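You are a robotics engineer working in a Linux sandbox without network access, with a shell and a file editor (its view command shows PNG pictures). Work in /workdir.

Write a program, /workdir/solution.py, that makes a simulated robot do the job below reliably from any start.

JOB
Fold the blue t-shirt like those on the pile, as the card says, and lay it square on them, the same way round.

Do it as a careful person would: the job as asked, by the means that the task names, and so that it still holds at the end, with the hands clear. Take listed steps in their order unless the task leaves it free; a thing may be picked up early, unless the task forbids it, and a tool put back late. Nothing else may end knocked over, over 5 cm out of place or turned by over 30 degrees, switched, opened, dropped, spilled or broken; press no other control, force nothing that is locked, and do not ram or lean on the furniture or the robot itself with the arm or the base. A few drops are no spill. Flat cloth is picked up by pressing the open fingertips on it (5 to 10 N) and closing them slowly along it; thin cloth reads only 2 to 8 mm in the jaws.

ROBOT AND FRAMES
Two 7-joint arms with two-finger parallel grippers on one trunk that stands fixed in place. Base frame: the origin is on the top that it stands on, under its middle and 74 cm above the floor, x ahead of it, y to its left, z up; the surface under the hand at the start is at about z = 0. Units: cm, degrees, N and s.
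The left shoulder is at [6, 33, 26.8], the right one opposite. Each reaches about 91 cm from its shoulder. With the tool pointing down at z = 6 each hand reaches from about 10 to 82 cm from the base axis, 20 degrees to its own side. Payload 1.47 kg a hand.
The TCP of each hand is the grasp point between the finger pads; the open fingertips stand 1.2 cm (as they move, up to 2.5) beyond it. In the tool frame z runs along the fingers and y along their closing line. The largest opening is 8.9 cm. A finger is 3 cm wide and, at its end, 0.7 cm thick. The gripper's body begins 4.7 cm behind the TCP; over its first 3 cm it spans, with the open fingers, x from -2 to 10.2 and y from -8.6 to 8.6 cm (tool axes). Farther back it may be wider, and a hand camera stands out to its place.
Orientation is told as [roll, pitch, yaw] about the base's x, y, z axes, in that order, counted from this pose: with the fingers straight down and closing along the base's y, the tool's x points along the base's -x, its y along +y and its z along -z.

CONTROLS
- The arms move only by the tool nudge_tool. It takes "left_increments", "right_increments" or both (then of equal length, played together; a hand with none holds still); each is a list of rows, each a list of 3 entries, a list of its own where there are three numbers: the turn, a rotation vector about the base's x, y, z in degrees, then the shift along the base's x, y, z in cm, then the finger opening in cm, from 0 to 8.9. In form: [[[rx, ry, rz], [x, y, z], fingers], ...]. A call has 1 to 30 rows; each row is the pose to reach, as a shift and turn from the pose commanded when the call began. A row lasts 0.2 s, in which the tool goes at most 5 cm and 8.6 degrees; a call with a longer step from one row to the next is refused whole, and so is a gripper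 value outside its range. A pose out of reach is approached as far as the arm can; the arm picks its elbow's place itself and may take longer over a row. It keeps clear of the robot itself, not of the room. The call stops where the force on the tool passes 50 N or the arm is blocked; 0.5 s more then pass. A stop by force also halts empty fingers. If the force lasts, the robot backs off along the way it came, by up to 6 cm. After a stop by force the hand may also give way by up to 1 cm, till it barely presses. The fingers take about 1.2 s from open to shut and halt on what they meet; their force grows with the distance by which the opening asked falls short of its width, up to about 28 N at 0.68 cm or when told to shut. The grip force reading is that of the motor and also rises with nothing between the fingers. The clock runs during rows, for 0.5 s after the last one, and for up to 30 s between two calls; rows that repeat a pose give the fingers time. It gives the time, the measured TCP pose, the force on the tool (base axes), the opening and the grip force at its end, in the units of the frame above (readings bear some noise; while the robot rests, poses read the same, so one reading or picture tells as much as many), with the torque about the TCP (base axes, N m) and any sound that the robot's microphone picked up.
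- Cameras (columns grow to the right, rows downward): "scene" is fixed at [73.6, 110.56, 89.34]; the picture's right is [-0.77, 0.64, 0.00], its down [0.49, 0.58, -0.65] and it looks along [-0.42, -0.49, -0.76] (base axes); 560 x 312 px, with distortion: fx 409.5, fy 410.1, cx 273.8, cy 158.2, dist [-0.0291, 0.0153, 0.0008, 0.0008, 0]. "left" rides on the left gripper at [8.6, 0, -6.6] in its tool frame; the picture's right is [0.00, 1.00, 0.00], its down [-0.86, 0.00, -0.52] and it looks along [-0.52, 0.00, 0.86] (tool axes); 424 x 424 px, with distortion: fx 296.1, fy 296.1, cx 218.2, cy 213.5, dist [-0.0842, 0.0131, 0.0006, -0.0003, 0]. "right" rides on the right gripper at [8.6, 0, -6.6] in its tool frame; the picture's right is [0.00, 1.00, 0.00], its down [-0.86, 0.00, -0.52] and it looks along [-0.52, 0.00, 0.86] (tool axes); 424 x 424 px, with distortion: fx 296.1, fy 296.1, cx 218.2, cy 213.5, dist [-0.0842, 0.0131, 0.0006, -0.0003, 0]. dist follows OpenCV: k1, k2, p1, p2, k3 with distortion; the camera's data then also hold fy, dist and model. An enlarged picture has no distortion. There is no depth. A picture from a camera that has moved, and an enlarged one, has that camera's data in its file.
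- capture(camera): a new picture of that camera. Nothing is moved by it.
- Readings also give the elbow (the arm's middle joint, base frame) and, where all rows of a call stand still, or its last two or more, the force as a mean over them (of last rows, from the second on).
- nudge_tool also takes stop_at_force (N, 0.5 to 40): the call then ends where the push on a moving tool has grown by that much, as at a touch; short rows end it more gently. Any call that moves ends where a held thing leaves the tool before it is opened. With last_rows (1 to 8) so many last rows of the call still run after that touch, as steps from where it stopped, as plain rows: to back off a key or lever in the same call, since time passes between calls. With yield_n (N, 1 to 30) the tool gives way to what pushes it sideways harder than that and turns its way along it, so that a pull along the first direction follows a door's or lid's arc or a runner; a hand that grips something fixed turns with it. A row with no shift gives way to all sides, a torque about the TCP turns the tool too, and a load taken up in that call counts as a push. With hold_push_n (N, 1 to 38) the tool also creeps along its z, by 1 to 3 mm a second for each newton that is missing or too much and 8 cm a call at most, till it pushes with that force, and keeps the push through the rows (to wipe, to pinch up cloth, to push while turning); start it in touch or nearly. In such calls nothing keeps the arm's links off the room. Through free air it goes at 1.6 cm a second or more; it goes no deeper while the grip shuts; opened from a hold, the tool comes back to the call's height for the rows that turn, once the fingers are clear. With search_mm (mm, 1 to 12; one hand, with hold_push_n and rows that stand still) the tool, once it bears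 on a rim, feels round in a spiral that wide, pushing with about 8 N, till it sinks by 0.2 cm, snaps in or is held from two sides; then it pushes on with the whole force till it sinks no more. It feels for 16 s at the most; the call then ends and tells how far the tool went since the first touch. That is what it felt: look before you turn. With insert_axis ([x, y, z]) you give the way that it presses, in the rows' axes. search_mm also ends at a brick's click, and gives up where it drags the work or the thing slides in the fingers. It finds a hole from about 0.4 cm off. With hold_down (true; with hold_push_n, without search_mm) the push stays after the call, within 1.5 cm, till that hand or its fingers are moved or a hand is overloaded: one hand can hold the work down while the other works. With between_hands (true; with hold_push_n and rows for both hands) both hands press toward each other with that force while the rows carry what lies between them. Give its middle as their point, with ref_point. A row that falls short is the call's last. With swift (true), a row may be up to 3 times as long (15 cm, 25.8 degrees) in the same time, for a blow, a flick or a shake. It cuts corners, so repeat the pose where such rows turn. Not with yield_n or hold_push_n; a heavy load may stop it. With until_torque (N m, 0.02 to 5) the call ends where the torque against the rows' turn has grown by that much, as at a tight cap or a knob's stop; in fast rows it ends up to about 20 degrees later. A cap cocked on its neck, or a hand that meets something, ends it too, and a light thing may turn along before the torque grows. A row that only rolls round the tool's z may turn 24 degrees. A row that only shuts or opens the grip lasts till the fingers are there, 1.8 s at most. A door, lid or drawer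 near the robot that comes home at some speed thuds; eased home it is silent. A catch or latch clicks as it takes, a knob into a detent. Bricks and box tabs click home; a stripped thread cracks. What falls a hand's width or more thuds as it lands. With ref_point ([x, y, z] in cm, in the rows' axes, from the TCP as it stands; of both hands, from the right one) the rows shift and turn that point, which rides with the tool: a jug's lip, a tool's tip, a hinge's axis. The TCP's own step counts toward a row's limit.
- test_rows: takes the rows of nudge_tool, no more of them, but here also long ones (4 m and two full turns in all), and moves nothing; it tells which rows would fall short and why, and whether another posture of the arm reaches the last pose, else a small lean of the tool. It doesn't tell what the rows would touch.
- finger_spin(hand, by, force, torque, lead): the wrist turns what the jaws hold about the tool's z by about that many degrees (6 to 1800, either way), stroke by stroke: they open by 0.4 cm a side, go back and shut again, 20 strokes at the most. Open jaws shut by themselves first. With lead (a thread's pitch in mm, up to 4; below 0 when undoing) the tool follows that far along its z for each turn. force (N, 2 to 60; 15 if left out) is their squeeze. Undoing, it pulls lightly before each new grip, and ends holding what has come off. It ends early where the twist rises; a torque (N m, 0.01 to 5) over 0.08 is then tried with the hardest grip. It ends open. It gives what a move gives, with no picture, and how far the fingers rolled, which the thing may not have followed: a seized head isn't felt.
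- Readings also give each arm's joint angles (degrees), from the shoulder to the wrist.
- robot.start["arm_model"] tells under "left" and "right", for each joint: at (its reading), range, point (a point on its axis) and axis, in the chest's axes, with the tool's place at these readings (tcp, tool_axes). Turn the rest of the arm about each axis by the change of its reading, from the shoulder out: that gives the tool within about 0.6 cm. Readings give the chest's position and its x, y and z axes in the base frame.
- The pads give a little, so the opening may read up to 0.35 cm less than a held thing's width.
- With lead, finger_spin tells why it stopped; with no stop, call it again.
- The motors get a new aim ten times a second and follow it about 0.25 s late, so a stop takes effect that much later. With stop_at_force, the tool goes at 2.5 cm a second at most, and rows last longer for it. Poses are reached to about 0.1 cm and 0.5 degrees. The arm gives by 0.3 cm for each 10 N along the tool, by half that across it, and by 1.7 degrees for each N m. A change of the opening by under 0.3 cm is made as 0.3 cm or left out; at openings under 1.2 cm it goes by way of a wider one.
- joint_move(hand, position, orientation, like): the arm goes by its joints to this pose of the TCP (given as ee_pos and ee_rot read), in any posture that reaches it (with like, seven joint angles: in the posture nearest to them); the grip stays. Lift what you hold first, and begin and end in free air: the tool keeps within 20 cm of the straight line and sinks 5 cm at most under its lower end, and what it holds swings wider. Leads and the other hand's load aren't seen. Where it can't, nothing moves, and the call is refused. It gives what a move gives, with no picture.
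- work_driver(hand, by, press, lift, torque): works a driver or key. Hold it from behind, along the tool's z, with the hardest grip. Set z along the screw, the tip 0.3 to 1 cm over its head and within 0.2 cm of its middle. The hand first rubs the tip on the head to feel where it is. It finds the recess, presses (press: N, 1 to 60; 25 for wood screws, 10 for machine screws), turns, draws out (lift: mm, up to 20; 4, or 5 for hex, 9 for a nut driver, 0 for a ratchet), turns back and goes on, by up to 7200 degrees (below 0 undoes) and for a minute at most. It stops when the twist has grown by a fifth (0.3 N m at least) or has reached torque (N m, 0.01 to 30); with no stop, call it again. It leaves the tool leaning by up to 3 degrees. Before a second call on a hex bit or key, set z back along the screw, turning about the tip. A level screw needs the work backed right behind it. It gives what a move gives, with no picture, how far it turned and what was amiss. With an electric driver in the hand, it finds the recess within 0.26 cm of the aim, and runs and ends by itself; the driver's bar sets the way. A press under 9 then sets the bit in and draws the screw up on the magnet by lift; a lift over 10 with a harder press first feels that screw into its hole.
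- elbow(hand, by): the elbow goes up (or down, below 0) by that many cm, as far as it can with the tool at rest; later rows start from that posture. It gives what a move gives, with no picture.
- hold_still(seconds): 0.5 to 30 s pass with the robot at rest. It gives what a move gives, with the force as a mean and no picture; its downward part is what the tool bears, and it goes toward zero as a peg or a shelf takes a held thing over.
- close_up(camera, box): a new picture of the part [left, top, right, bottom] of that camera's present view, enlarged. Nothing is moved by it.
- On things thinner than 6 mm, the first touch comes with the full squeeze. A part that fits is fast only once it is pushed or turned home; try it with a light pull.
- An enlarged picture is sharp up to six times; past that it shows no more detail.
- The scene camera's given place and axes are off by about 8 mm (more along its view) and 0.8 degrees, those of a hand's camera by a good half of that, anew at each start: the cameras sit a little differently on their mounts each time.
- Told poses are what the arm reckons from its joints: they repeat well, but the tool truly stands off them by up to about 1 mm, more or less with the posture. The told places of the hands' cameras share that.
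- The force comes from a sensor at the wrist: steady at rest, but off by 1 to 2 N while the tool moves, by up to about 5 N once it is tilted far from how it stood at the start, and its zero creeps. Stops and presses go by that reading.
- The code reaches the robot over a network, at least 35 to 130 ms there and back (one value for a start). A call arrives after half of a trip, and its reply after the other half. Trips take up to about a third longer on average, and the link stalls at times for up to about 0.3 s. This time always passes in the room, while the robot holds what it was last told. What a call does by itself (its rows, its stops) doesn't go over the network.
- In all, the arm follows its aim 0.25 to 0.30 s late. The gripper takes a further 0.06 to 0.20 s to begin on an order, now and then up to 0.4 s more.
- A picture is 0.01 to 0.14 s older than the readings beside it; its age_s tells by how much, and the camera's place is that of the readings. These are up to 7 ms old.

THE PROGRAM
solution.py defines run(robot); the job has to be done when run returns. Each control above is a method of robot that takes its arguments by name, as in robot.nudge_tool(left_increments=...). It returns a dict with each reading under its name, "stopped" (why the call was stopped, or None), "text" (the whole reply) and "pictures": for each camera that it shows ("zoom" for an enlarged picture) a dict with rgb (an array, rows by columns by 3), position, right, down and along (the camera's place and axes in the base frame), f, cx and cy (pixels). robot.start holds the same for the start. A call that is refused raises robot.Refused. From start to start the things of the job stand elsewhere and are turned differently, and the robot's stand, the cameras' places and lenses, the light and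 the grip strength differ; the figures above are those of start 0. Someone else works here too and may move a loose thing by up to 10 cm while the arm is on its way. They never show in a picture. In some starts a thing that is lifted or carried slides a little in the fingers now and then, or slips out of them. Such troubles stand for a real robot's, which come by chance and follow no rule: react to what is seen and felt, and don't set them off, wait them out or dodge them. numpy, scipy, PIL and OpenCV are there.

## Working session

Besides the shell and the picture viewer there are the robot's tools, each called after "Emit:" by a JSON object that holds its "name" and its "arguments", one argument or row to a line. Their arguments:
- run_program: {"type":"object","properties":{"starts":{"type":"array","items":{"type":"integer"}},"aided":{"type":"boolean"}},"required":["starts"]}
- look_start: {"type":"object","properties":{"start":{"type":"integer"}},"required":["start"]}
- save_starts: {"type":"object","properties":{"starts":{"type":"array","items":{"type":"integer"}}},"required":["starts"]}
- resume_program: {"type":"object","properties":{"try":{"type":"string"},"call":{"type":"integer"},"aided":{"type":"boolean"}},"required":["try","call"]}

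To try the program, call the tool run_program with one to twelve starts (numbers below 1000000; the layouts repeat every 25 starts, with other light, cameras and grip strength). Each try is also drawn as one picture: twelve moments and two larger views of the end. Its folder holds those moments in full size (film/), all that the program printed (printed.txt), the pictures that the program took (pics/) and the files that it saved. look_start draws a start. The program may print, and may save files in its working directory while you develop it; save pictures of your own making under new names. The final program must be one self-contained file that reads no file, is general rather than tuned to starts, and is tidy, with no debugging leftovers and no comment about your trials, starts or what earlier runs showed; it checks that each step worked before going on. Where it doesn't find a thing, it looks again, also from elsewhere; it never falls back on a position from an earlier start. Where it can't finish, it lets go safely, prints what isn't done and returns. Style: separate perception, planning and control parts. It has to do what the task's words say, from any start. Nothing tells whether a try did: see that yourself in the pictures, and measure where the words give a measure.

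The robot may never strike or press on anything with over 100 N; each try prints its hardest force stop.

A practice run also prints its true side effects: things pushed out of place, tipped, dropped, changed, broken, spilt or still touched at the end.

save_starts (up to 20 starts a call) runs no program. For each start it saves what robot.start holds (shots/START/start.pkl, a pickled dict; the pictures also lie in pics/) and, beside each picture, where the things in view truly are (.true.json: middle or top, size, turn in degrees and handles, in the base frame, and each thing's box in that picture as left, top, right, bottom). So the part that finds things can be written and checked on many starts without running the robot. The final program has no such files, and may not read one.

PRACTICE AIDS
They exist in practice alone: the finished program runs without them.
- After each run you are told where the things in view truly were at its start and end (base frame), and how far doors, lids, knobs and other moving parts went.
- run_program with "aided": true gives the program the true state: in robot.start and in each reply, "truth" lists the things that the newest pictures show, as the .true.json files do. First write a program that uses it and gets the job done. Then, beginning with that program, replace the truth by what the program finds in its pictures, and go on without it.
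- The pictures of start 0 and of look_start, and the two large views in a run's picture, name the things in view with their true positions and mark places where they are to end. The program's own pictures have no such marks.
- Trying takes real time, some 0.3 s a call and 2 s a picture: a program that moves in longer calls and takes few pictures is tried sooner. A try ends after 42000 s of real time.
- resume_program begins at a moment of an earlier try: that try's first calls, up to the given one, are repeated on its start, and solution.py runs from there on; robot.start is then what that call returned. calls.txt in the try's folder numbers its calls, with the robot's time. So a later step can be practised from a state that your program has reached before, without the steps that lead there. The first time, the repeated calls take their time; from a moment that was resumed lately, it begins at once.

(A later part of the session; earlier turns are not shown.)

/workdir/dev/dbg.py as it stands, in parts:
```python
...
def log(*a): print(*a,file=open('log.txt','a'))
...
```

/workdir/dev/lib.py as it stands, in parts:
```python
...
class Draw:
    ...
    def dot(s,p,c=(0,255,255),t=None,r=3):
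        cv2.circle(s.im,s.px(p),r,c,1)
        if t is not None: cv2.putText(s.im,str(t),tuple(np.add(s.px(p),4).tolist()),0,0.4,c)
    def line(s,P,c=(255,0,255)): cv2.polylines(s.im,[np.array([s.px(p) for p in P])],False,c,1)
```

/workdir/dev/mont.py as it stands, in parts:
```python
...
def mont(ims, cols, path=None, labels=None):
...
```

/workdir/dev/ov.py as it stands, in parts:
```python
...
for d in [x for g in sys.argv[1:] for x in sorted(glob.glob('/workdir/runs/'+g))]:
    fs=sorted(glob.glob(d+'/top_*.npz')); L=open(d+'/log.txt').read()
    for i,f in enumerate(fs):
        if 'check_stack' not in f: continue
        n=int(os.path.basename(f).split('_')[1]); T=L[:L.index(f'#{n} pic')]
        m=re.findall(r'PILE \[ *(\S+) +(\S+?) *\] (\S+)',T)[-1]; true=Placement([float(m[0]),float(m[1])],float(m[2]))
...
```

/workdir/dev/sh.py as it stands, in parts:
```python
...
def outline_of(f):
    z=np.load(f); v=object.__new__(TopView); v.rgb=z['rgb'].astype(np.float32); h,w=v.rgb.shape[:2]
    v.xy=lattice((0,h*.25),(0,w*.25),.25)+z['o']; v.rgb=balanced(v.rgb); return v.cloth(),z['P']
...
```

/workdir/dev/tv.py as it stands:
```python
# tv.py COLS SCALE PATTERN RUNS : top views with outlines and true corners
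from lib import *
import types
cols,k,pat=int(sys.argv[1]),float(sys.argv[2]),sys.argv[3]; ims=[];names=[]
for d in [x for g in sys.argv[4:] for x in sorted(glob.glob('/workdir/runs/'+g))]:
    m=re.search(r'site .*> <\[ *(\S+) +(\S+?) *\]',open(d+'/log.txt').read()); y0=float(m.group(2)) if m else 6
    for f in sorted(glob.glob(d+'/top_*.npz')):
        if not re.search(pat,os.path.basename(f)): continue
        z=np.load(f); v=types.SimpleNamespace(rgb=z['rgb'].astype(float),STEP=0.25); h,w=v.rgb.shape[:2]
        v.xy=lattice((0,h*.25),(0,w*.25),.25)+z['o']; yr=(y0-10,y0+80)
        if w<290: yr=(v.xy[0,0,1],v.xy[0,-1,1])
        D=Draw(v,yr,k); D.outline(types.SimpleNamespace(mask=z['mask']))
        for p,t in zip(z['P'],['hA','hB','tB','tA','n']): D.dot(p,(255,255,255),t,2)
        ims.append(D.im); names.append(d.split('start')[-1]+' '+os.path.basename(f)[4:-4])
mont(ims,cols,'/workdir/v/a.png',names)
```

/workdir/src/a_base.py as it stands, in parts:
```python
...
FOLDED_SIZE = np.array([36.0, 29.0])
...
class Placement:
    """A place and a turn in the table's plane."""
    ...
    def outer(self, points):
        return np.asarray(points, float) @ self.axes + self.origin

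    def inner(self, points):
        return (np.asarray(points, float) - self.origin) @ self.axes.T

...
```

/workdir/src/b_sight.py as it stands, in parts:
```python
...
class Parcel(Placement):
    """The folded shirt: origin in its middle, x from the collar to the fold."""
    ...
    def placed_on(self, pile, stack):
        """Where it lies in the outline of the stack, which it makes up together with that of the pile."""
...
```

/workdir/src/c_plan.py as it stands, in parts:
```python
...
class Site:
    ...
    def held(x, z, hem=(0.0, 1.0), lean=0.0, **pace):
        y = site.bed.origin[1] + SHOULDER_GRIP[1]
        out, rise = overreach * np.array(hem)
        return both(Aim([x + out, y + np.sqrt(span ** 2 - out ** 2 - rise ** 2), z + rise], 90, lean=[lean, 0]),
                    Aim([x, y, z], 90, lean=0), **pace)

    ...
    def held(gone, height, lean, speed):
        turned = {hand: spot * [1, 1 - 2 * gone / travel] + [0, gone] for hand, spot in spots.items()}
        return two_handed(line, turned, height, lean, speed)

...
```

```bash
cd /workdir; sed -n '/^#108 /,/^#128 /p' runs/036_start216/log.txt | cut -c1-330; echo ......; sed -n '/>> turn_round/,$p' runs/036_start216/log.txt | cut -c1-260 | head -100
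```

```text
#108 nudge real 40 t=301.4 | r [27.2 11.9  0.5] F[-0.3 -0.3  2.6] o3.83 q[-27, -14, 79, 160, 33, 26, 67] stopped in row 6 (right hand): the force on the tool changed by as much as was asked; the commanded pose now l
#109 nudge real 78 t=304.1 | r [27.1 12.   0.4] F[-0.1  0.6  6.8] o0.36 q[-27, -14, 80, 160, 33, 25, 67] 
  = folding_line <[19.8 -0.1] 2.7 >
#110 nudge real 28 t=305.0 | l [ 4.7 11.7  0.6] F[-0.2 -0.1  0.5] o0.26 q[3, -73, 87, 158, 81, 75, -20] | r [27.4 11.7  2.5] F[-0.6  0.4 -0.2] o0.36 q[-26, -18, 76, 155, 30, 39, 68]  left hand out of reach, approached as far as the arm can: row 1 (row 1: the arm would meet the robot's body; short by 2.0 cm and 5.0 degrees)
#111 pic scene
  = sideways_shift 0.6
#112 nudge real 23 t=306.0 | l [ 4.7 11.8  0.6] F[-0.2  0.1  0.7] o0.26 q[3, -73, 87, 158, 81, 75, -20] | r [27.3 11.9  2.9] F[-0.1  0.3 -0.2] o0.36 q[-41, -14, 89, 148, 20, 46, 74]  left hand out of reach, approached as far as the arm can: row 1 (row 1: the arm would meet the robot's body; short by 0.7 cm and 8.0 degrees)
#113 nudge real 33 t=307.5 | l [ 4.7 11.7  0.5] F[-0.2 -0.2  0.6] o2.48 q[2, -73, 87, 158, 81, 75, -20] | r [27.3 12.   2.9] F[-0.1 -0.1 -0.2] o2.48 q[-54, -15, 101, 144, 19, 51, 74]  left hand out of reach, approached as far as the arm can: row 1 (row 1: the arm would meet the robot's body; short by 0.3 cm and 8.0 degrees)
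>> finish_parcel ()
#114 nudge real 27 t=308.9 | l [ 4.7 11.7  0.6] F[ 0.  -0.1  0.4] o2.87 q[2, -73, 87, 158, 81, 75, -20] | r [28.  11.3  3.6] F[-0.1  0.1 -0.1] o2.87 q[-53, -15, 99, 143, 16, 54, 73]  left hand out of reach, approached as far as the arm can: row 1 (row 1: the arm would meet the robot's body; short by 1.5 cm and 7.0 degrees)
#115 REFUSED joint_move was refused: it found no way there; nothing moved
#116 joint real 37 t=311.1 | r [28.  11.2  3.6] F[-0.1 -0.1 -0.1] o2.87 q[-17, -26, 68, 159, 41, 38, 14] 
!! finish_parcel Trouble('the left hand has no room to look')
!! attempt Trouble('the left hand has no room to look')
>> attempt ()
>> pick_up ()
>> put_down ()
#117 nudge real 27 t=312.6 | l [ 4.7 11.7  0.6] F[-0.1 -0.1  0. ] o3.96 q[2, -73, 87, 158, 81, 75, -20]  left hand out of reach, approached as far as the arm can: row 1 (row 1: the arm would meet the robot's body; short by 0.5 cm and 6.0 degrees)
#118 nudge real 80 t=317.2 | r [ 58.6 -16.8  35.1] F[-0.1 -0.   0. ] o8.88 q[-21, -32, -13, 121, -7, 90, -33] 
>> slide_pile (<[22.3 94. ] 0.0 >)
#119 nudge real 34 t=319.5 | l [ 4.7 11.7  0.6] F[-0.1  0.1 -0.5] o8.88 q[2, -73, 87, 158, 81, 75, -20] | r [ 58.6 -17.   35. ] F[-0.2 -0.1  0. ] o8.88 q[-21, -32, -13, 121, -7, 90, -33]  left hand out of reach, approached as far as the arm can: row 1 (row 1: the arm would meet the robot's body; short by 0.7 cm and 7.0 degrees)
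#120 nudge real 11 t=320.4 | l [ 4.7 11.7  0.6] F[-0.2  0.1 -0.5] o8.88 q[2, -73, 87, 158, 81, 75, -20] | r [ 58.6 -17.   35. ] F[-0.1 -0.   0. ] o8.88 q[-21, -32, -13, 121, -7, 90, -33]  left hand out of reach, approached as far as the arm can: row 1 (row 1: the arm would meet the robot's body; short by 4.7 cm and 3.0 degrees)
#121 joint real 22 t=324.3 | l [ 4.7 11.7  0.6] F[-0.3  0.6 -0.5] o8.88 q[126, -13, -52, 166, -48, 24, 74] 
!! slide_pile Trouble('the left hand has no room to look')
!! pick_up Trouble('the left hand has no room to look')
!! attempt Trouble('the left hand has no room to look')
>> attempt ()
>> pick_up ()
>> put_down ()
#122 nudge real 14 t=329.4 | l [ 2.8 69.5 46. ] F[-0.5  0.4 -0.1] o8.84 q[117, -49, -60, 57, -62, 131, 16] 
#123 nudge real 1 t=331.1 | r [ 58.6 -17.   35. ] F[-0.1 -0.   0.1] o8.88 q[-21, -32, -13, 121, -7, 90, -32] 
>> slide_pile (<[22.3 94. ] 0.0 >)
#124 nudge real 2 t=334.8 | l [23.2 92.8 50. ] F[-0.1  0.1 -0.1] o8.84 q[131, -66, -65, 50, -87, 69, -42] | r [ 58.7 -17.   35. ] F[-0.2  0.1  0.1] o8.88 q[-21, -32, -13, 121, -7, 90, -32] 
#125 joint real 3 t=338.9 | l [23.2 92.8 50. ] F[-0.4  0.4 -0.4] o8.84 q[-19, 29, 5, 55, 21, 46, -75] 
#126 pic left
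#127 nudge real 2 t=341.8 | l [23.1 74.7 58. ] F[-0.5  0.4 -0.1] o8.84 q[-14, 12, 5, 56, 16, 73, -57] | r [ 58.5 -17.   35. ] F[-0.2 -0.1 -0.1] o8.88 q[-21, -32, -13, 121, -6, 90, -33] 
#128 pic left
......
>> turn_round (<[15.2 43.2] -83.8 [36.6 28.5]>)
#282 nudge real 2 t=826.1 | l [ 3.  69.5 46.1] F[ 0.  -0.1  0.3] o8.88 q[-1, 9, -18, 62, 2, 108, -19] 
#283 joint real 2 t=829.4 | r [15.2 43.3 18. ] F[0.3 0.  0.3] o8.88 q[54, 34, 2, 73, -1, 72, 96] 
>> slide (right (<[15.2 43.2] -83.8 [36.6 28.5]> <[17.3 33. ] -79.6 > <[17.3 33. ] -54.5 > <[17.3 33. ] -25.1 > <[17.3 33. ] 3.4 > <[22.3  9. ] 3.4 >) (3 -2))
#284 nudge real 1 t=831.2 | r [13.5 39.9  2.2] F[0.1 0.1 0.4] o8.88 q[55, 38, 2, 93, -2, 48, 98] 
#285 nudge real 20 t=833.6 | r [13.5 40.1 -0.4] F[-0.1 -0.1  2.5] o8.88 q[56, 41, 2, 92, -2, 45, 98] stopped in row 8 (right hand): the force on the tool changed by as much as was asked; the commanded pose now l
#286 nudge real 89 t=840.2 | r [21.9 23.5 -0.7] F[-0.4  2.3  7.5] o9.01 q[30, 16, 20, 138, -12, 26, 13] 
#287 nudge real 32 t=842.5 | r [25.3  7.4 -0.7] F[-0.3  2.1  7.5] o9.04 q[28, -9, 24, 169, 12, 18, -6] 
#288 nudge real 16 t=844.0 | r [25.4  7.   8.4] F[-0.3 -0.  -0.1] o8.88 q[32, -32, 20, 166, 15, 46, -9] stopped in row 3 (right hand): the held thing left the tool; the commanded pose is now the measured one
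#289 nudge real 10 t=845.1 | r [25.3  7.4 14.1] F[-0.2 -0.2  0.1] o8.88 q[31, -40, 17, 160, 13, 58, -9] 
#290 nudge real 36 t=848.8 | l [22.3  9.  48. ] F[-0.1  0.1  0.3] o8.88 q[24, -16, 38, 89, 4, 87, 18] | r [ 58.7 -17.1  35. ] F[ 0.1 -0.1  0.3] o8.88 q[-1, -36, -26, 120, -15, 92, -23] 
#291 joint real 16 t=850.5 | l [22.3  9.  48.1] F[0.1 0.  0.4] o8.88 q[66, -12, 6, 89, -7, 86, 27] 
#292 joint real 10 t=851.6 | r [ 58.6 -16.9  35. ] F[-0.1  0.1  0.3] o8.88 q[-12, -34, -19, 121, -10, 91, -28] 
#293 pic left
  parcel <[22.2  9.2] 0.2 [36.3 28. ]> mark <[0.8 0.9] 0.0 > collar True
  = turn_round <[22.2  9.2] 0.2 [36.3 28. ]>
>> slide_pile (<[22.  44.7] 0.2 >)
#294 nudge real 54 t=856.9 | l [23.1 92.9 49.9] F[-0.3  0.1  0.3] o8.88 q[6, 34, -43, 53, 56, 55, -86] | r [ 58.7 -17.1  35. ] F[0.2 0.1 0.3] o8.88 q[-12, -34, -19, 121, -11, 91, -28] 
#295 joint real 18 t=858.7 | l [23.2 92.8 50.1] F[ 0.3 -0.1  0.3] o8.88 q[-19, 29, 5, 56, 22, 45, -76] 
#296 pic left
#297 nudge real 15 t=860.5 | l [23.2 74.7 58. ] F[ 0.2 -0.1  0.1] o8.88 q[-13, 12, 4, 56, 16, 72, -57] | r [ 58.6 -16.9  35.1] F[-0.1 -0.2  0.1] o8.88 q[-12, -34, -19, 121, -10, 91, -28] 
#298 pic left
  = find_pile <[23.2 92.8] -2.3 >
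>> slide (left (<[23.2 92.8] -2.3 > <[22.  44.7] 0.2 >) (-0.5 -3))
#299 nudge real 50 t=866.8 | l [22.6 90.   6.1] F[ 0.  -0.1  0.1] o8.88 q[-6, 59, -10, 53, 10, 56, 26] 
#300 nudge real 18 t=869.0 | l [22.5 89.9  3.3] F[-0.1 -0.   0.2] o8.88 q[-5, 61, -10, 53, 10, 54, 27] stopped in row 8 (left hand): the force on the tool changed by as much as was asked; the commanded pose now li
#301 nudge real 53 t=874.8 | l [21.6 41.9  2.3] F[-0.6  3.7  7.1] o8.91 q[33, 11, -7, 136, 2, 31, 68] 
#302 nudge real 18 t=876.9 | l [21.6 41.7 13.6] F[ 0.  -0.1  0.1] o8.88 q[32, -2, -7, 131, 0, 51, 70] 
#303 nudge real 40 t=881.5 | l [22.1 44.7 49.9] F[-0.1  0.1  0.1] o8.88 q[38, -12, -16, 85, 3, 89, -22] | r [ 58.6 -16.9  35. ] F[ 0.  -0.1  0.3] o8.88 q[-12, -34, -19, 121, -10, 91, -28] 
#304 pic left
  = find_pile <[21.1 47.5] 11.3 >
>> slide (left (<[21.1 47.5] 11.3 > <[22.  44.7] 0.2 >) (-0.5 -3))
#305 nudge real 40 t=886.1 | l [21.2 44.6  6. ] F[-0.3 -0.   0. ] o8.88 q[27, 7, -5, 134, 0, 38, 77] 
#306 nudge real 24 t=888.7 | l [21.2 44.5  2.6] F[-0.1 -0.   0.3] o8.88 q[27, 11, -5, 135, 2, 32, 77] stopped in row 10 (left hand): the force on the tool changed by as much as was asked; the commanded pose now l
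#307 nudge real 20 t=890.6 | l [21.6 42.   2.3] F[-0.6  3.4  6. ] o8.91 q[28, 11, -2, 136, 1, 31, 70] 
#308 nudge real 12 t=891.9 | l [21.5 41.7 13.7] F[-0.4 -0.1  0.4] o8.88 q[28, -2, -2, 131, 0, 51, 70] 
#309 nudge real 37 t=896.1 | l [22.1 44.7 50. ] F[-0.   0.1  0.2] o8.88 q[33, -12, -12, 85, 4, 90, -23] | r [ 58.6 -16.9  35. ] F[ 0.1 -0.1  0.3] o8.88 q[-12, -34, -19, 121, -10, 91, -28] 
#310 pic left
  = find_pile <[21.8 45.5] 5.2 >
#311 nudge real 9 t=897.4 | l [21.7 45.6 52. ] F[-0.1 -0.   0.1] o8.88 q[33, -9, -14, 79, 5, 94, -24] | r [ 58.7 -17.1  35. ] F[-0.1 -0.1  0.4] o8.88 q[-12, -34, -19, 121, -11, 91, -28] 
#312 pic left
>> stack (<[22.2  9.2] 0.2 [36.3 28. ]>)
>> pinch (l:Aim([14.  21.   0.8] y0) r:Aim([37.6 20.9  0.8] y0) l:0.7 r:0.5)
#313 nudge real 32 t=901.2 | l [14.  21.1  3. ] F[-0.4  0.5  0.1] o4.49 q[47, -5, 5, 156, 18, 28, -8] | r [37.5 20.9  3. ] F[-0.3 -0.   0.1] o4.52 q[-3, 14, 35, 132, -14, 44, 87] 
#314 nudge real 21 t=903.4 | l [14.2 21.   0.4] F[-0.   0.1  2.6] o4.49 q[47, 0, 6, 156, 20, 23, -10] stopped in row 8 (left hand): the force on the tool changed by as much as was asked; the commanded pose now li
#315 nudge real 25 t=905.6 | r [37.7 20.9  0.5] F[ 0.4 -0.6  3.7] o4.32 q[-1, 18, 32, 132, -18, 41, 90] stopped in row 8 (right hand): the force on the tool changed by as much as was asked; the commanded pose now l
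#316 nudge real 55 t=908.7 | l [14.4 20.9  0.7] F[-1.  -1.3 10.8] o1.16 q[47, 0, 6, 155, 21, 23, -10] | r [37.7 21.1  0.7] F[-0.2 -0.2 11. ] o0.76 q[-1, 18, 32, 132, -18, 40, 90] 
#317 nudge real 85 t=914.4 | l [12.6 56.2  5.7] F[-0.1  0.3  0.5] o1.06 q[22, 9, -22, 131, 12, 45, -51] | r [36.  56.9  5.7] F[-1.  -0.1  2. ] o0.69 q[24, 62, 28, 55, -31, 53, 94] 
#318 nudge real 20 t=916.1 | l [12.7 57.5 18.1] F[-0.1  0.2  0.1] o2.51 q[21, 0, -22, 119, 6, 66, -46] | r [36.  58.5 17.9] F[-0.1  0.1  0.2] o2.48 q[24, 52, 28, 54, -28, 56, 93] 
>> check_stack (<[22.2  9.2] 0.2 [36.3 28. ]> )
#319 nudge real 7 t=921.4 | l [21.7 45.5 51.9] F[-0.1  0.2  0. ] o8.88 q[31, -9, -13, 78, 5, 94, -25] | r [ 58.6 -16.8  35. ] F[ 0.1 -0.1  0.3] o8.88 q[-27, -31, -9, 121, -4, 90, -35] 
#320 pic left
  = placed_on <[21.6 46.7] 1.3 >
!! check_stack Trouble('the shirt does not lie square on the pile')
!! attempt Trouble('the shirt does not lie square on the pile')
>> attempt ()
>> pick_up ()
>> put_down ()
#321 nudge real 2 t=925.1 | l [ 3.  69.5 46. ] F[-0.4  0.1  0.3] o8.88 q[9, 10, -32, 62, 5, 108, -21] 
#322 nudge real 1 t=927.8 | r [ 58.6 -17.1  35.1] F[ 0.1 -0.1  0.3] o8.88 q[-27, -32, -9, 121, -5, 90, -35] 
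>> take_off_pile ()
#323 nudge real 2 t=930.8 | l [21.7 45.7 52. ] F[-0.3  0.3  0. ] o8.88 q[28, -9, -10, 78, 6, 94, -25] | r [ 58.7 -17.   35. ] F[0.1 0.1 0.3] o8.88 q[-27, -32, -9, 121, -5, 89, -35] 
#324 pic left
>> pinch (l:Aim([ 9.8 44.4  3.9] y5))
#325 nudge real 7 t=934.9 | l [ 9.9 44.3  6.2] F[-0.3  0.1  0. ] o4.55 q[27, -11, -12, 155, -4, 35, -21] 
#326 nudge real 15 t=936.8 | l [ 9.9 44.4  4.4] F[-0.4 -0.2  3.2] o4.22 q[27, -7, -12, 155, -3, 31, -22] stopped in row 6 (left hand): the force on the tool changed by as much as was asked; the commanded pose now li
#327 nudge real 34 t=939.7 | l [ 9.9 44.5  4.4] F[ 0.3 -0.1  4.7] o0.36 q[27, -7, -12, 155, -2, 31, -23] 
>> put_down ()
#328 nudge real 22 t=941.4 | r [ 58.7 -17.   35. ] F[0.  0.  0.5] o8.88 q[-27, -32, -9, 121, -5, 89, -35] 
#329 nudge real 60 t=948.1 | l [19.5 -7.2 72.5] F[-0.3  0.1 -1.1] o0.33 q[40, -3, 32, 55, 25, 78, 33] 
#330 nudge real 52 t=954.8 | l [20.6 23.2  9.8] F[-0.4  0.4  0.2] o0.33 q[33, -4, 17, 140, 1, 44, 10] 
#331 nudge real 8 t=955.7 | l [20.6 24.5  5.8] F[-0.8  0.4  0.8] o0.33 q[32, 1, 17, 142, 0, 36, 9] 
#332 nudge real 20 t=960.0 | l [ 2.9 69.6 46. ] F[-0.1  0.4  0.3] o8.88 q[2, 10, -24, 62, 4, 108, -20] 
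>> slide_pile (<[22.3 94. ] 0.0 >)
#333 nudge real 2 t=963.1 | l [21.7 45.6 49.9] F[-0.4  0.4  0.2] o8.88 q[20, -11, -3, 85, 7, 90, -26] | r [ 58.6 -17.   35. ] F[-0.1 -0.1  0.3] o8.88 q[-27, -31, -9, 121, -4, 90, -35] 
#334 pic left
  = find_pile <[21.8 45.5] 5.5 >
>> slide (left (<[21.8 45.5] 5.5 > <[22.3 94. ] 0.0 >) (-0.5 -3))
#335 nudge real 2 t=967.9 | l [21.6 42.4  6.1] F[0.1 0.4 0.2] o8.88 q[12, 6, 12, 135, -1, 38, 76] 
#336 nudge real 2 t=970.5 | l [21.5 42.5  2.6] F[-0.6  0.1  0.6] o8.88 q[13, 11, 11, 136, -3, 32, 78] stopped in row 9 (left hand): the force on the tool changed by as much as was asked; the commanded pose now li
#337 nudge real 8 t=976.4 | l [21.8 91.   2.7] F[-1.  -2.7  5.7] o8.88 q[-13, 62, 2, 54, -2, 51, 34] 
#338 nudge real 2 t=978.5 | l [21.8 90.9 13.4] F[-0.   0.3  0. ] o8.88 q[-13, 51, 2, 56, -2, 57, 33] 
#339 nudge real 3 t=983.6 | l [22.2 94.  50.1] F[-0.   0.3  0.2] o8.88 q[-35, 31, 29, 56, 4, 42, -69] | r [ 58.7 -17.   35. ] F[-0.2 -0.2  0.4] o8.88 q[-27, -32, -9, 121, -5, 89, -35] 
#340 joint real 1 t=985.0 | l [22.3 94.  50. ] F[-0.1  0.4  0.3] o8.88 q[-20, 29, 4, 56, 24, 43, -78] 
#341 pic left
#342 nudge real 1 t=987.0 | l [22.3 76.  58. ] F[-0.2  0.2  0.4] o8.88 q[-14, 12, 4, 56, 17, 72, -58] | r [ 58.5 -17.   35.1] F[ 0.1 -0.1  0.1] o8.88 q[-27, -31, -9, 121, -4, 90, -35] 
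#343 pic left
  = find_pile <[23.6 93.4] -3.4 >
#344 nudge real 1 t=989.3 | l [20.8 46.5 56. ] F[0.1 0.2 0.2] o8.88 q[-2, 0, 11, 58, 16, 109, -28] | r [ 58.7 -17.   35. ] F[ 0.2 -0.1  0.2] o8.88 q[-27, -32, -9, 121, -4, 89, -35] 
#345 pic left
#346 nudge real 1 t=992.1 | l [19.8 11.  46. ] F[0.1 0.4 0.2] o8.88 q[7, -32, 41, 99, 20, 87, 4] | r [ 58.7 -17.   35. ] F[ 0.  -0.3  0. ] o8.88 q[-27, -32, -9, 121, -5, 90, -35] 
#347 joint real 1 t=994.4 | l [19.8 10.9 45.9] F[0.1 0.2 0.2] o8.88 q[65, -19, 5, 99, -5, 83, 25] 
#348 pic left
  = loose_end <[25.5 -9.8] -111.9 109>
>> take_end (<[25.5 -9.8] -111.9 109>)
#349 nudge real 0 t=995.4 | r [ 58.7 -17.   34.9] F[ 0.  -0.3  0.1] o8.88 q[-27, -31, -9, 121, -4, 90, -35] 
>> pinch (l:Aim([26.2 -8.   0. ] y-22))
#350 nudge real 1 t=997.5 | l [23.6 -0.2 27.2] F[-0.   0.4  0.1] o5.68 q[67, 0, 11, 106, -2, 67, 22]  left hand out of reach, approached as far as the arm can: row 6 (row 6: the arm would meet the other arm; short by 3.0 cm and 2.0 degrees)
!! pinch Trouble('the left hand does not get there')
!! take_end Trouble('the left hand does not get there')
```

```bash
cd /workdir; sed -n '/^#92 /,/^#109 /p' runs/036_start216/log.txt | cut -c1-300; grep -h -A1 '^site' runs/036_start216/log.txt; python dev/tv.py 7 1.0 'finish|turn_round|attempt|check' '036_start203' '036_start213' '036_start206' '036_start216' '036_start210'
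```

```text
#92 nudge real 36 t=266.1 | r [38.1 22.8  0.2] F[-0.1  0.3  2.5] o3.46 q[61, 16, -28, 136, 17, 29, -26] stopped in row 7 (right hand): the force on the tool changed by as much as was asked; the commanded pose now l
#93 nudge real 116 t=272.0 | r [38.1 22.7  0.2] F[-0.6 -0.4  4.9] o0.4 q[61, 16, -29, 136, 16, 29, -26] 
#94 nudge real 70 t=275.9 | r [11.6 22.7  2.8] F[-0.1 -0.2  0.2] o0.36 q[84, 13, -18, 133, 7, 33, 16] 
#95 nudge real 36 t=278.0 | r [ 7.1 22.7 15. ] F[-0.1 -0.2 -0.3] o2.48 q[86, 2, -15, 122, 1, 54, 25] 
#96 nudge real 17 t=279.1 | l [21.9 72.2  2.2] F[-0.   0.1 -0.4] o0.23 q[-8, 38, 7, 93, -5, 48, 46] 
#97 nudge real 22 t=281.0 | l [19.4 72.3 14.2] F[-0.2  0.2 -0.7] o2.44 q[-10, 26, 7, 92, -3, 61, 43] 
#98 nudge real 2 t=284.9 | l [20.8 46.5 56. ] F[-0.1 -0.  -0.4] o8.88 q[-8, 0, 17, 59, 16, 108, -29] | r [ 58.7 -17.1  35. ] F[-0.4  0.1 -0.1] o8.88 q[50, -65, -41, 116, -41, 114, 9] 
#99 joint real 1 t=287.0 | r [ 58.6 -17.   35. ] F[-0.1 -0.   0.3] o8.88 q[-12, -34, -19, 121, -10, 91, -29] 
#100 pic left
  = find_collar (<[16.3  7.6] -0.8 > 0.3)
  = fold_outer_side <[16.3  7.6] -0.3 >
  frame <[16.3  7.6] -0.3 > miss 0.3 len 66.75 corner 
  inner [13.8 13.8 13.5 13.5 13.2 13.5 13.5 13.5 13.6 14. ]
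  outer [13.2 13.  12.8 13.  13.  13.2 13.6 13.8 14.  13.8]
  width [27.  26.8 26.2 26.5 26.2 26.8 27.1 27.2 27.6 27.8]
>> fold_across (<[16.3  7.6] -0.3 >)
#101 pic scene
>> pinch (l:Aim([ 4.5 11.8  0. ] y0) r:Aim([28.  11.3  0. ] y0) l:0.2 r:0.2)
#102 nudge real 8 t=291.5 | l [ 4.5 11.8  2.2] F[-0.2  0.2 -0.3] o3.76 q[7, -56, 82, 160, 70, 60, -15] | r [28.  11.2  2.2] F[-0.3 -0.1  0.2] o3.8 q[-19, -21, 70, 160, 38, 33, 62] 
#103 nudge real 33 t=293.8 | l [ 4.6 11.8  0.4] F[-0.4  0.1  1.8] o3.76 q[3, -71, 88, 158, 81, 73, -20] stopped in row 6 (left hand): the force on the tool changed by as much as was asked; the commanded pose now li
#104 nudge real 38 t=295.7 | r [28.1 11.4  0.4] F[-0.6 -0.6  2.3] o3.83 q[-26, -15, 77, 161, 35, 26, 64] stopped in row 6 (right hand): the force on the tool changed by as much as was asked; the commanded pose now l
#105 nudge real 42 t=297.6 | l [ 4.7 11.7  0.4] F[0.1 0.9 5.4] o0.26 q[3, -73, 88, 158, 82, 75, -20] | r [28.  11.4  0.4] F[-0.5 -0.2  6.8] o0.23 q[-26, -15, 78, 160, 35, 26, 64] 
#106 nudge real 22 t=298.4 | r [28.  11.3  0.6] F[-0.4 -0.3  0.4] o3.83 q[-24, -16, 77, 161, 36, 27, 64] 
#107 nudge real 26 t=299.6 | r [27.2 11.8  2.2] F[-0.1 -0.   0.2] o3.83 q[-19, -20, 71, 159, 37, 33, 63] 
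#108 nudge real 40 t=301.4 | r [27.2 11.9  0.5] F[-0.3 -0.3  2.6] o3.83 q[-27, -14, 79, 160, 33, 26, 67] stopped in row 6 (right hand): the force on the tool changed by as much as was asked; the commanded pose now l
#109 nudge real 78 t=304.1 | r [27.1 12.   0.4] F[-0.1  0.6  6.8] o0.36 q[-27, -14, 80, 160, 33, 25, 67] 
site 41.77283302304627 <[20.9 67.4] 2.1 > <[15.8  6.5] 0.0 >
end 104.86342333320933 park <[22.3 94. ] 0.0 > clear [21.8 43. ] stand <[22.3  9. ] 0.0 > bias {'left': array([0.2, 0.9])}
```

View /workdir/v/a.png

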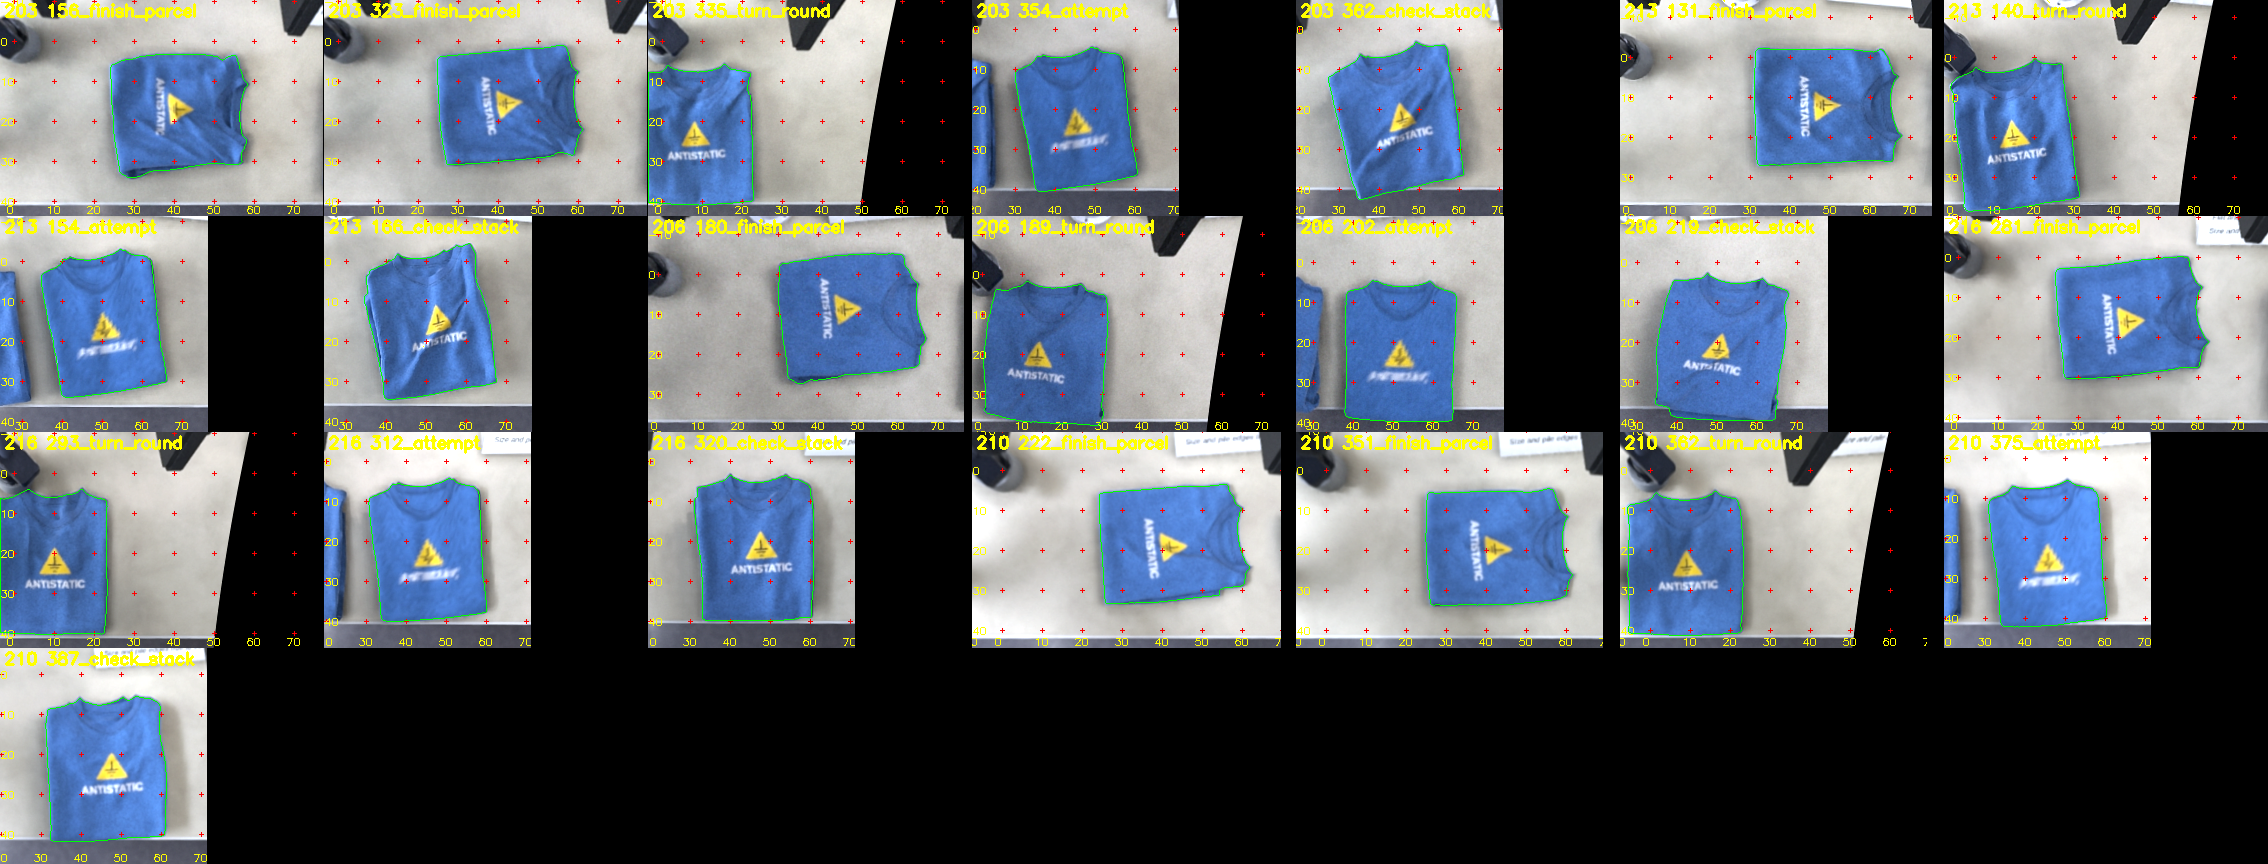

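```bash
cd /workdir; cat > /tmp/y.py <<'E'
from sh import *
import glob,os,re
np.set_printoptions(precision=1,suppress=True,linewidth=220)
def rect(p,h): return p.outer(np.array(h)*[[1,1],[1,-1],[-1,-1],[-1,1],[1,1]])
ims=[];names=[]
for d in sorted(glob.glob('/workdir/runs/03[456]_*')):
    fs=sorted(glob.glob(d+'/top_*.npz')); L=open(d+'/log.txt').read()
    for i,f in enumerate(fs):
        if 'check_stack' not in f: continue
        n=int(os.path.basename(f).split('_')[1]); T=L[:L.index(f'#{n} pic')]
        m=re.findall(r'find_pile <\[ *(\S+) +(\S+?) *\] (\S+)',T)[-1]; pile=Placement([float(m[0]),float(m[1])],float(m[2]))
        st,P=outline_of(f); bare,_=outline_of(fs[i-1]); po,P0=outline_of(fs[i-2]); parcel=Parcel(po); pl=parcel.placed_on(bare,st)
        S=T[T.rindex('>> stack'):]; rows=[l for l in S.split('\n') if l.startswith('#') and '| l [' in l and '| r [' in l]
        def parse(l):
            return [(np.array(a.split(),float),np.array(b.split(),float),float(c)) for a,b,c in re.findall(r'\| [lr] \[([^\]]*)\] F\[([^\]]*)\] o(\S+)',l)]
        R=[parse(l) for l in rows]; held=[r for r in R if r[0][2]<1.6 and r[1][2]<1.6]
        e=held[-1]
        signs = np.array([[1, 1], [1, -1], [-1, -1], [-1, 1]])
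        misses = pile.inner(pl.outer(signs * parcel.size / 2)) - signs * FOLDED_SIZE / 2
        print(d[-12:].replace('start',''),'parcel%.0f'%parcel.angle,'pile rel',parcel.inner(pile.origin),'%.1f'%(pile.angle-parcel.angle),'| L',pile.inner(e[0][0][:2]),e[0][2],'R',pile.inner(e[1][0][:2]),e[1][2],'| placed',pile.inner(pl.origin),'%.1f'%(pl.angle-pile.angle),'sz',parcel.size,'miss %.1f out %.1f'%(abs(misses).max(),(abs(pile.inner(st.rim)) - FOLDED_SIZE / 2).max()),'npinch',S.count('changed by'))
        y=st.view.xy[0,0,1]; D=Draw(st.view,(y+3,y+49),1.25); D.line(rect(pile,[18.3,14.3]),(0,255,255)); D.line(rect(pl,parcel.size/2)); D.dot(e[0][0][:2]); D.dot(e[1][0][:2]); ims.append(D.im[30:]); names.append(d[-3:])
mont(ims,8,'/workdir/v/a.png',names)
E
cd dev; PYTHONPATH=.:$PYTHONPATH python /tmp/y.py
```

```text
/034_51 parcel2 pile rel [-0.3 36.5] 7.2 | L [-7.  12.1] 0.76 R [15.6 10.4] 0.72 | placed [0.  0.2] -1.6 sz [37.2 29.4] miss 1.0 out 1.9 npinch 2
/034_53 parcel-1 pile rel [-0.9 36.7] 11.0 | L [-7.6 11.7] 0.91 R [15.5 10.6] 0.53 | placed [-0.3  0.6] -4.8 sz [36.8 29.2] miss 2.2 out 1.6 npinch 2
/034_60 parcel0 pile rel [-0.3 35.6] 1.2 | L [-8.5 11.5] 0.73 R [15.1 10.6] 0.63 | placed [-0.2 -0.7] -0.6 sz [36. 29.] miss 0.9 out 1.4 npinch 2
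/034_63 parcel2 pile rel [-0.  36.1] 0.7 | L [-9.4 11.5] 0.67 R [15.  10.7] 0.41 | placed [-0.1 -0.3] -0.6 sz [35.5 29.1] miss 0.5 out 1.1 npinch 2
/034_72 parcel3 pile rel [-0.3 36.3] 8.0 | L [-9.  11.5] 0.71 R [15.  10.6] 0.68 | placed [-0.5  0.3] -3.6 sz [35.7 28.2] miss 1.8 out 0.9 npinch 2
/034_75 parcel-0 pile rel [ 0.4 36.1] -2.9 | L [-8.  11.6] 0.84 R [15.4 10.3] 0.68 | placed [ 0.6 -0.2] 0.4 sz [36.5 28.5] miss 1.0 out 1.0 npinch 2
/035_52 parcel-0 pile rel [-0.3 36.7] 9.1 | L [-6.4 10.6] 1.05 R [15.8  9.2] 0.73 | placed [-0.3  0.2] -2.1 sz [37.4 28.6] miss 1.4 out 0.4 npinch 3
/035_59 parcel-2 pile rel [-0.4 36.3] 3.1 | L [-7.6 11.4] 0.68 R [15.4 10. ] 0.59 | placed [-0.1  0.4] -3.7 sz [36.7 28.2] miss 2.1 out 1.2 npinch 2
/035_67 parcel5 pile rel [-0.3 36. ] 5.6 | L [-7.8 11.6] 0.73 R [15.3 10.8] 0.59 | placed [-0.1 -0.4] 1.2 sz [36.5 29.1] miss 0.8 out 1.4 npinch 2
/035_90 parcel2 pile rel [ 0.3 36. ] -1.0 | L [-10.1  11.7] 0.88 R [14.6  9.9] 0.77 | placed [-0.6 -0.5] -3.0 sz [35.  28.8] miss 1.8 out 1.1 npinch 2
036_200 parcel1 pile rel [-0.  36.3] 2.8 | L [-8.3 12. ] 0.86 R [15.1  9.8] 0.68 | placed [-0.1 -0.1] 0.5 sz [36.2 29.2] miss 0.3 out 1.0 npinch 2
036_201 parcel-2 pile rel [-0.4 36.6] 9.0 | L [-8.7 12. ] 0.76 R [14.4 10.1] 0.53 | placed [-0.4 -0. ] -2.8 sz [35.9 29.1] miss 1.2 out 1.2 npinch 3
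036_203 parcel2 pile rel [-0.3 36.5] 7.2 | L [-10.   11.3] 0.69 R [14.7 10.4] 0.72 | placed [ 0.8 -1.4] 5.0 sz [35.  27.9] miss 3.5 out 1.8 npinch 2
036_205 parcel1 pile rel [-0.1 35.9] 2.3 | L [-8.2 11.6] 0.65 R [15.2 10.5] 0.68 | placed [-0.2 -0.1] -0.3 sz [36.4 29.3] miss 0.5 out 1.2 npinch 2
036_206 parcel-3 pile rel [-0.1 36. ] 2.0 | L [-9.5 11.8] 0.76 R [13.5 10.3] 0.4 | placed [-0.6 -1. ] -5.1 sz [35.2 30.7] miss 3.4 out 2.6 npinch 5
036_208 parcel8 pile rel [ 0.1 36.4] 5.7 | L [-9.8 11.9] 0.67 R [14.7 10.5] 0.67 | placed [-0.6  0.3] -1.3 sz [35.2 28.9] miss 1.4 out 0.4 npinch 2
036_210 parcel1 pile rel [ 1. 37.] 4.4 | L [-8.7 11. ] 1.12 R [15.2 10.7] 0.68 | placed [-0.4  0.5] -2.3 sz [35.9 29.1] miss 1.3 out 0.9 npinch 3
036_211 parcel0 pile rel [ 0.4 36. ] 2.1 | L [-9.3 11.3] 0.72 R [14.9  9.8] 0.96 | placed [-0.   0.6] -2.0 sz [35.5 27.6] miss 2.0 out 0.8 npinch 2
036_213 parcel7 pile rel [ 0.  36.1] 2.0 | L [-8.2 10.6] 0.81 R [15.5 11.2] 0.59 | placed [0.2 0.1] 1.1 sz [36.4 29.1] miss 0.6 out 0.7 npinch 3
036_216 parcel0 pile rel [-0.2 36.3] 5.0 | L [-8.2 11.5] 1.06 R [15.2 10.1] 0.69 | placed [-0.1  1.1] -3.6 sz [36.3 28.1] miss 2.8 out 1.6 npinch 2
036_218 parcel0 pile rel [-1.  36.7] 11.1 | L [-7.4 11.6] 0.68 R [15.5 10.3] 0.65 | placed [-0.4  0.4] -3.6 sz [36.8 28.2] miss 2.0 out 1.4 npinch 2
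036_219 parcel2 pile rel [-0.  35.7] 2.3 | L [-10.4  11.8] 0.8 R [14.5 11. ] 0.67 | placed [-0.2  0.6] 0.6 sz [34.8 30.4] miss 1.5 out 1.3 npinch 2
```

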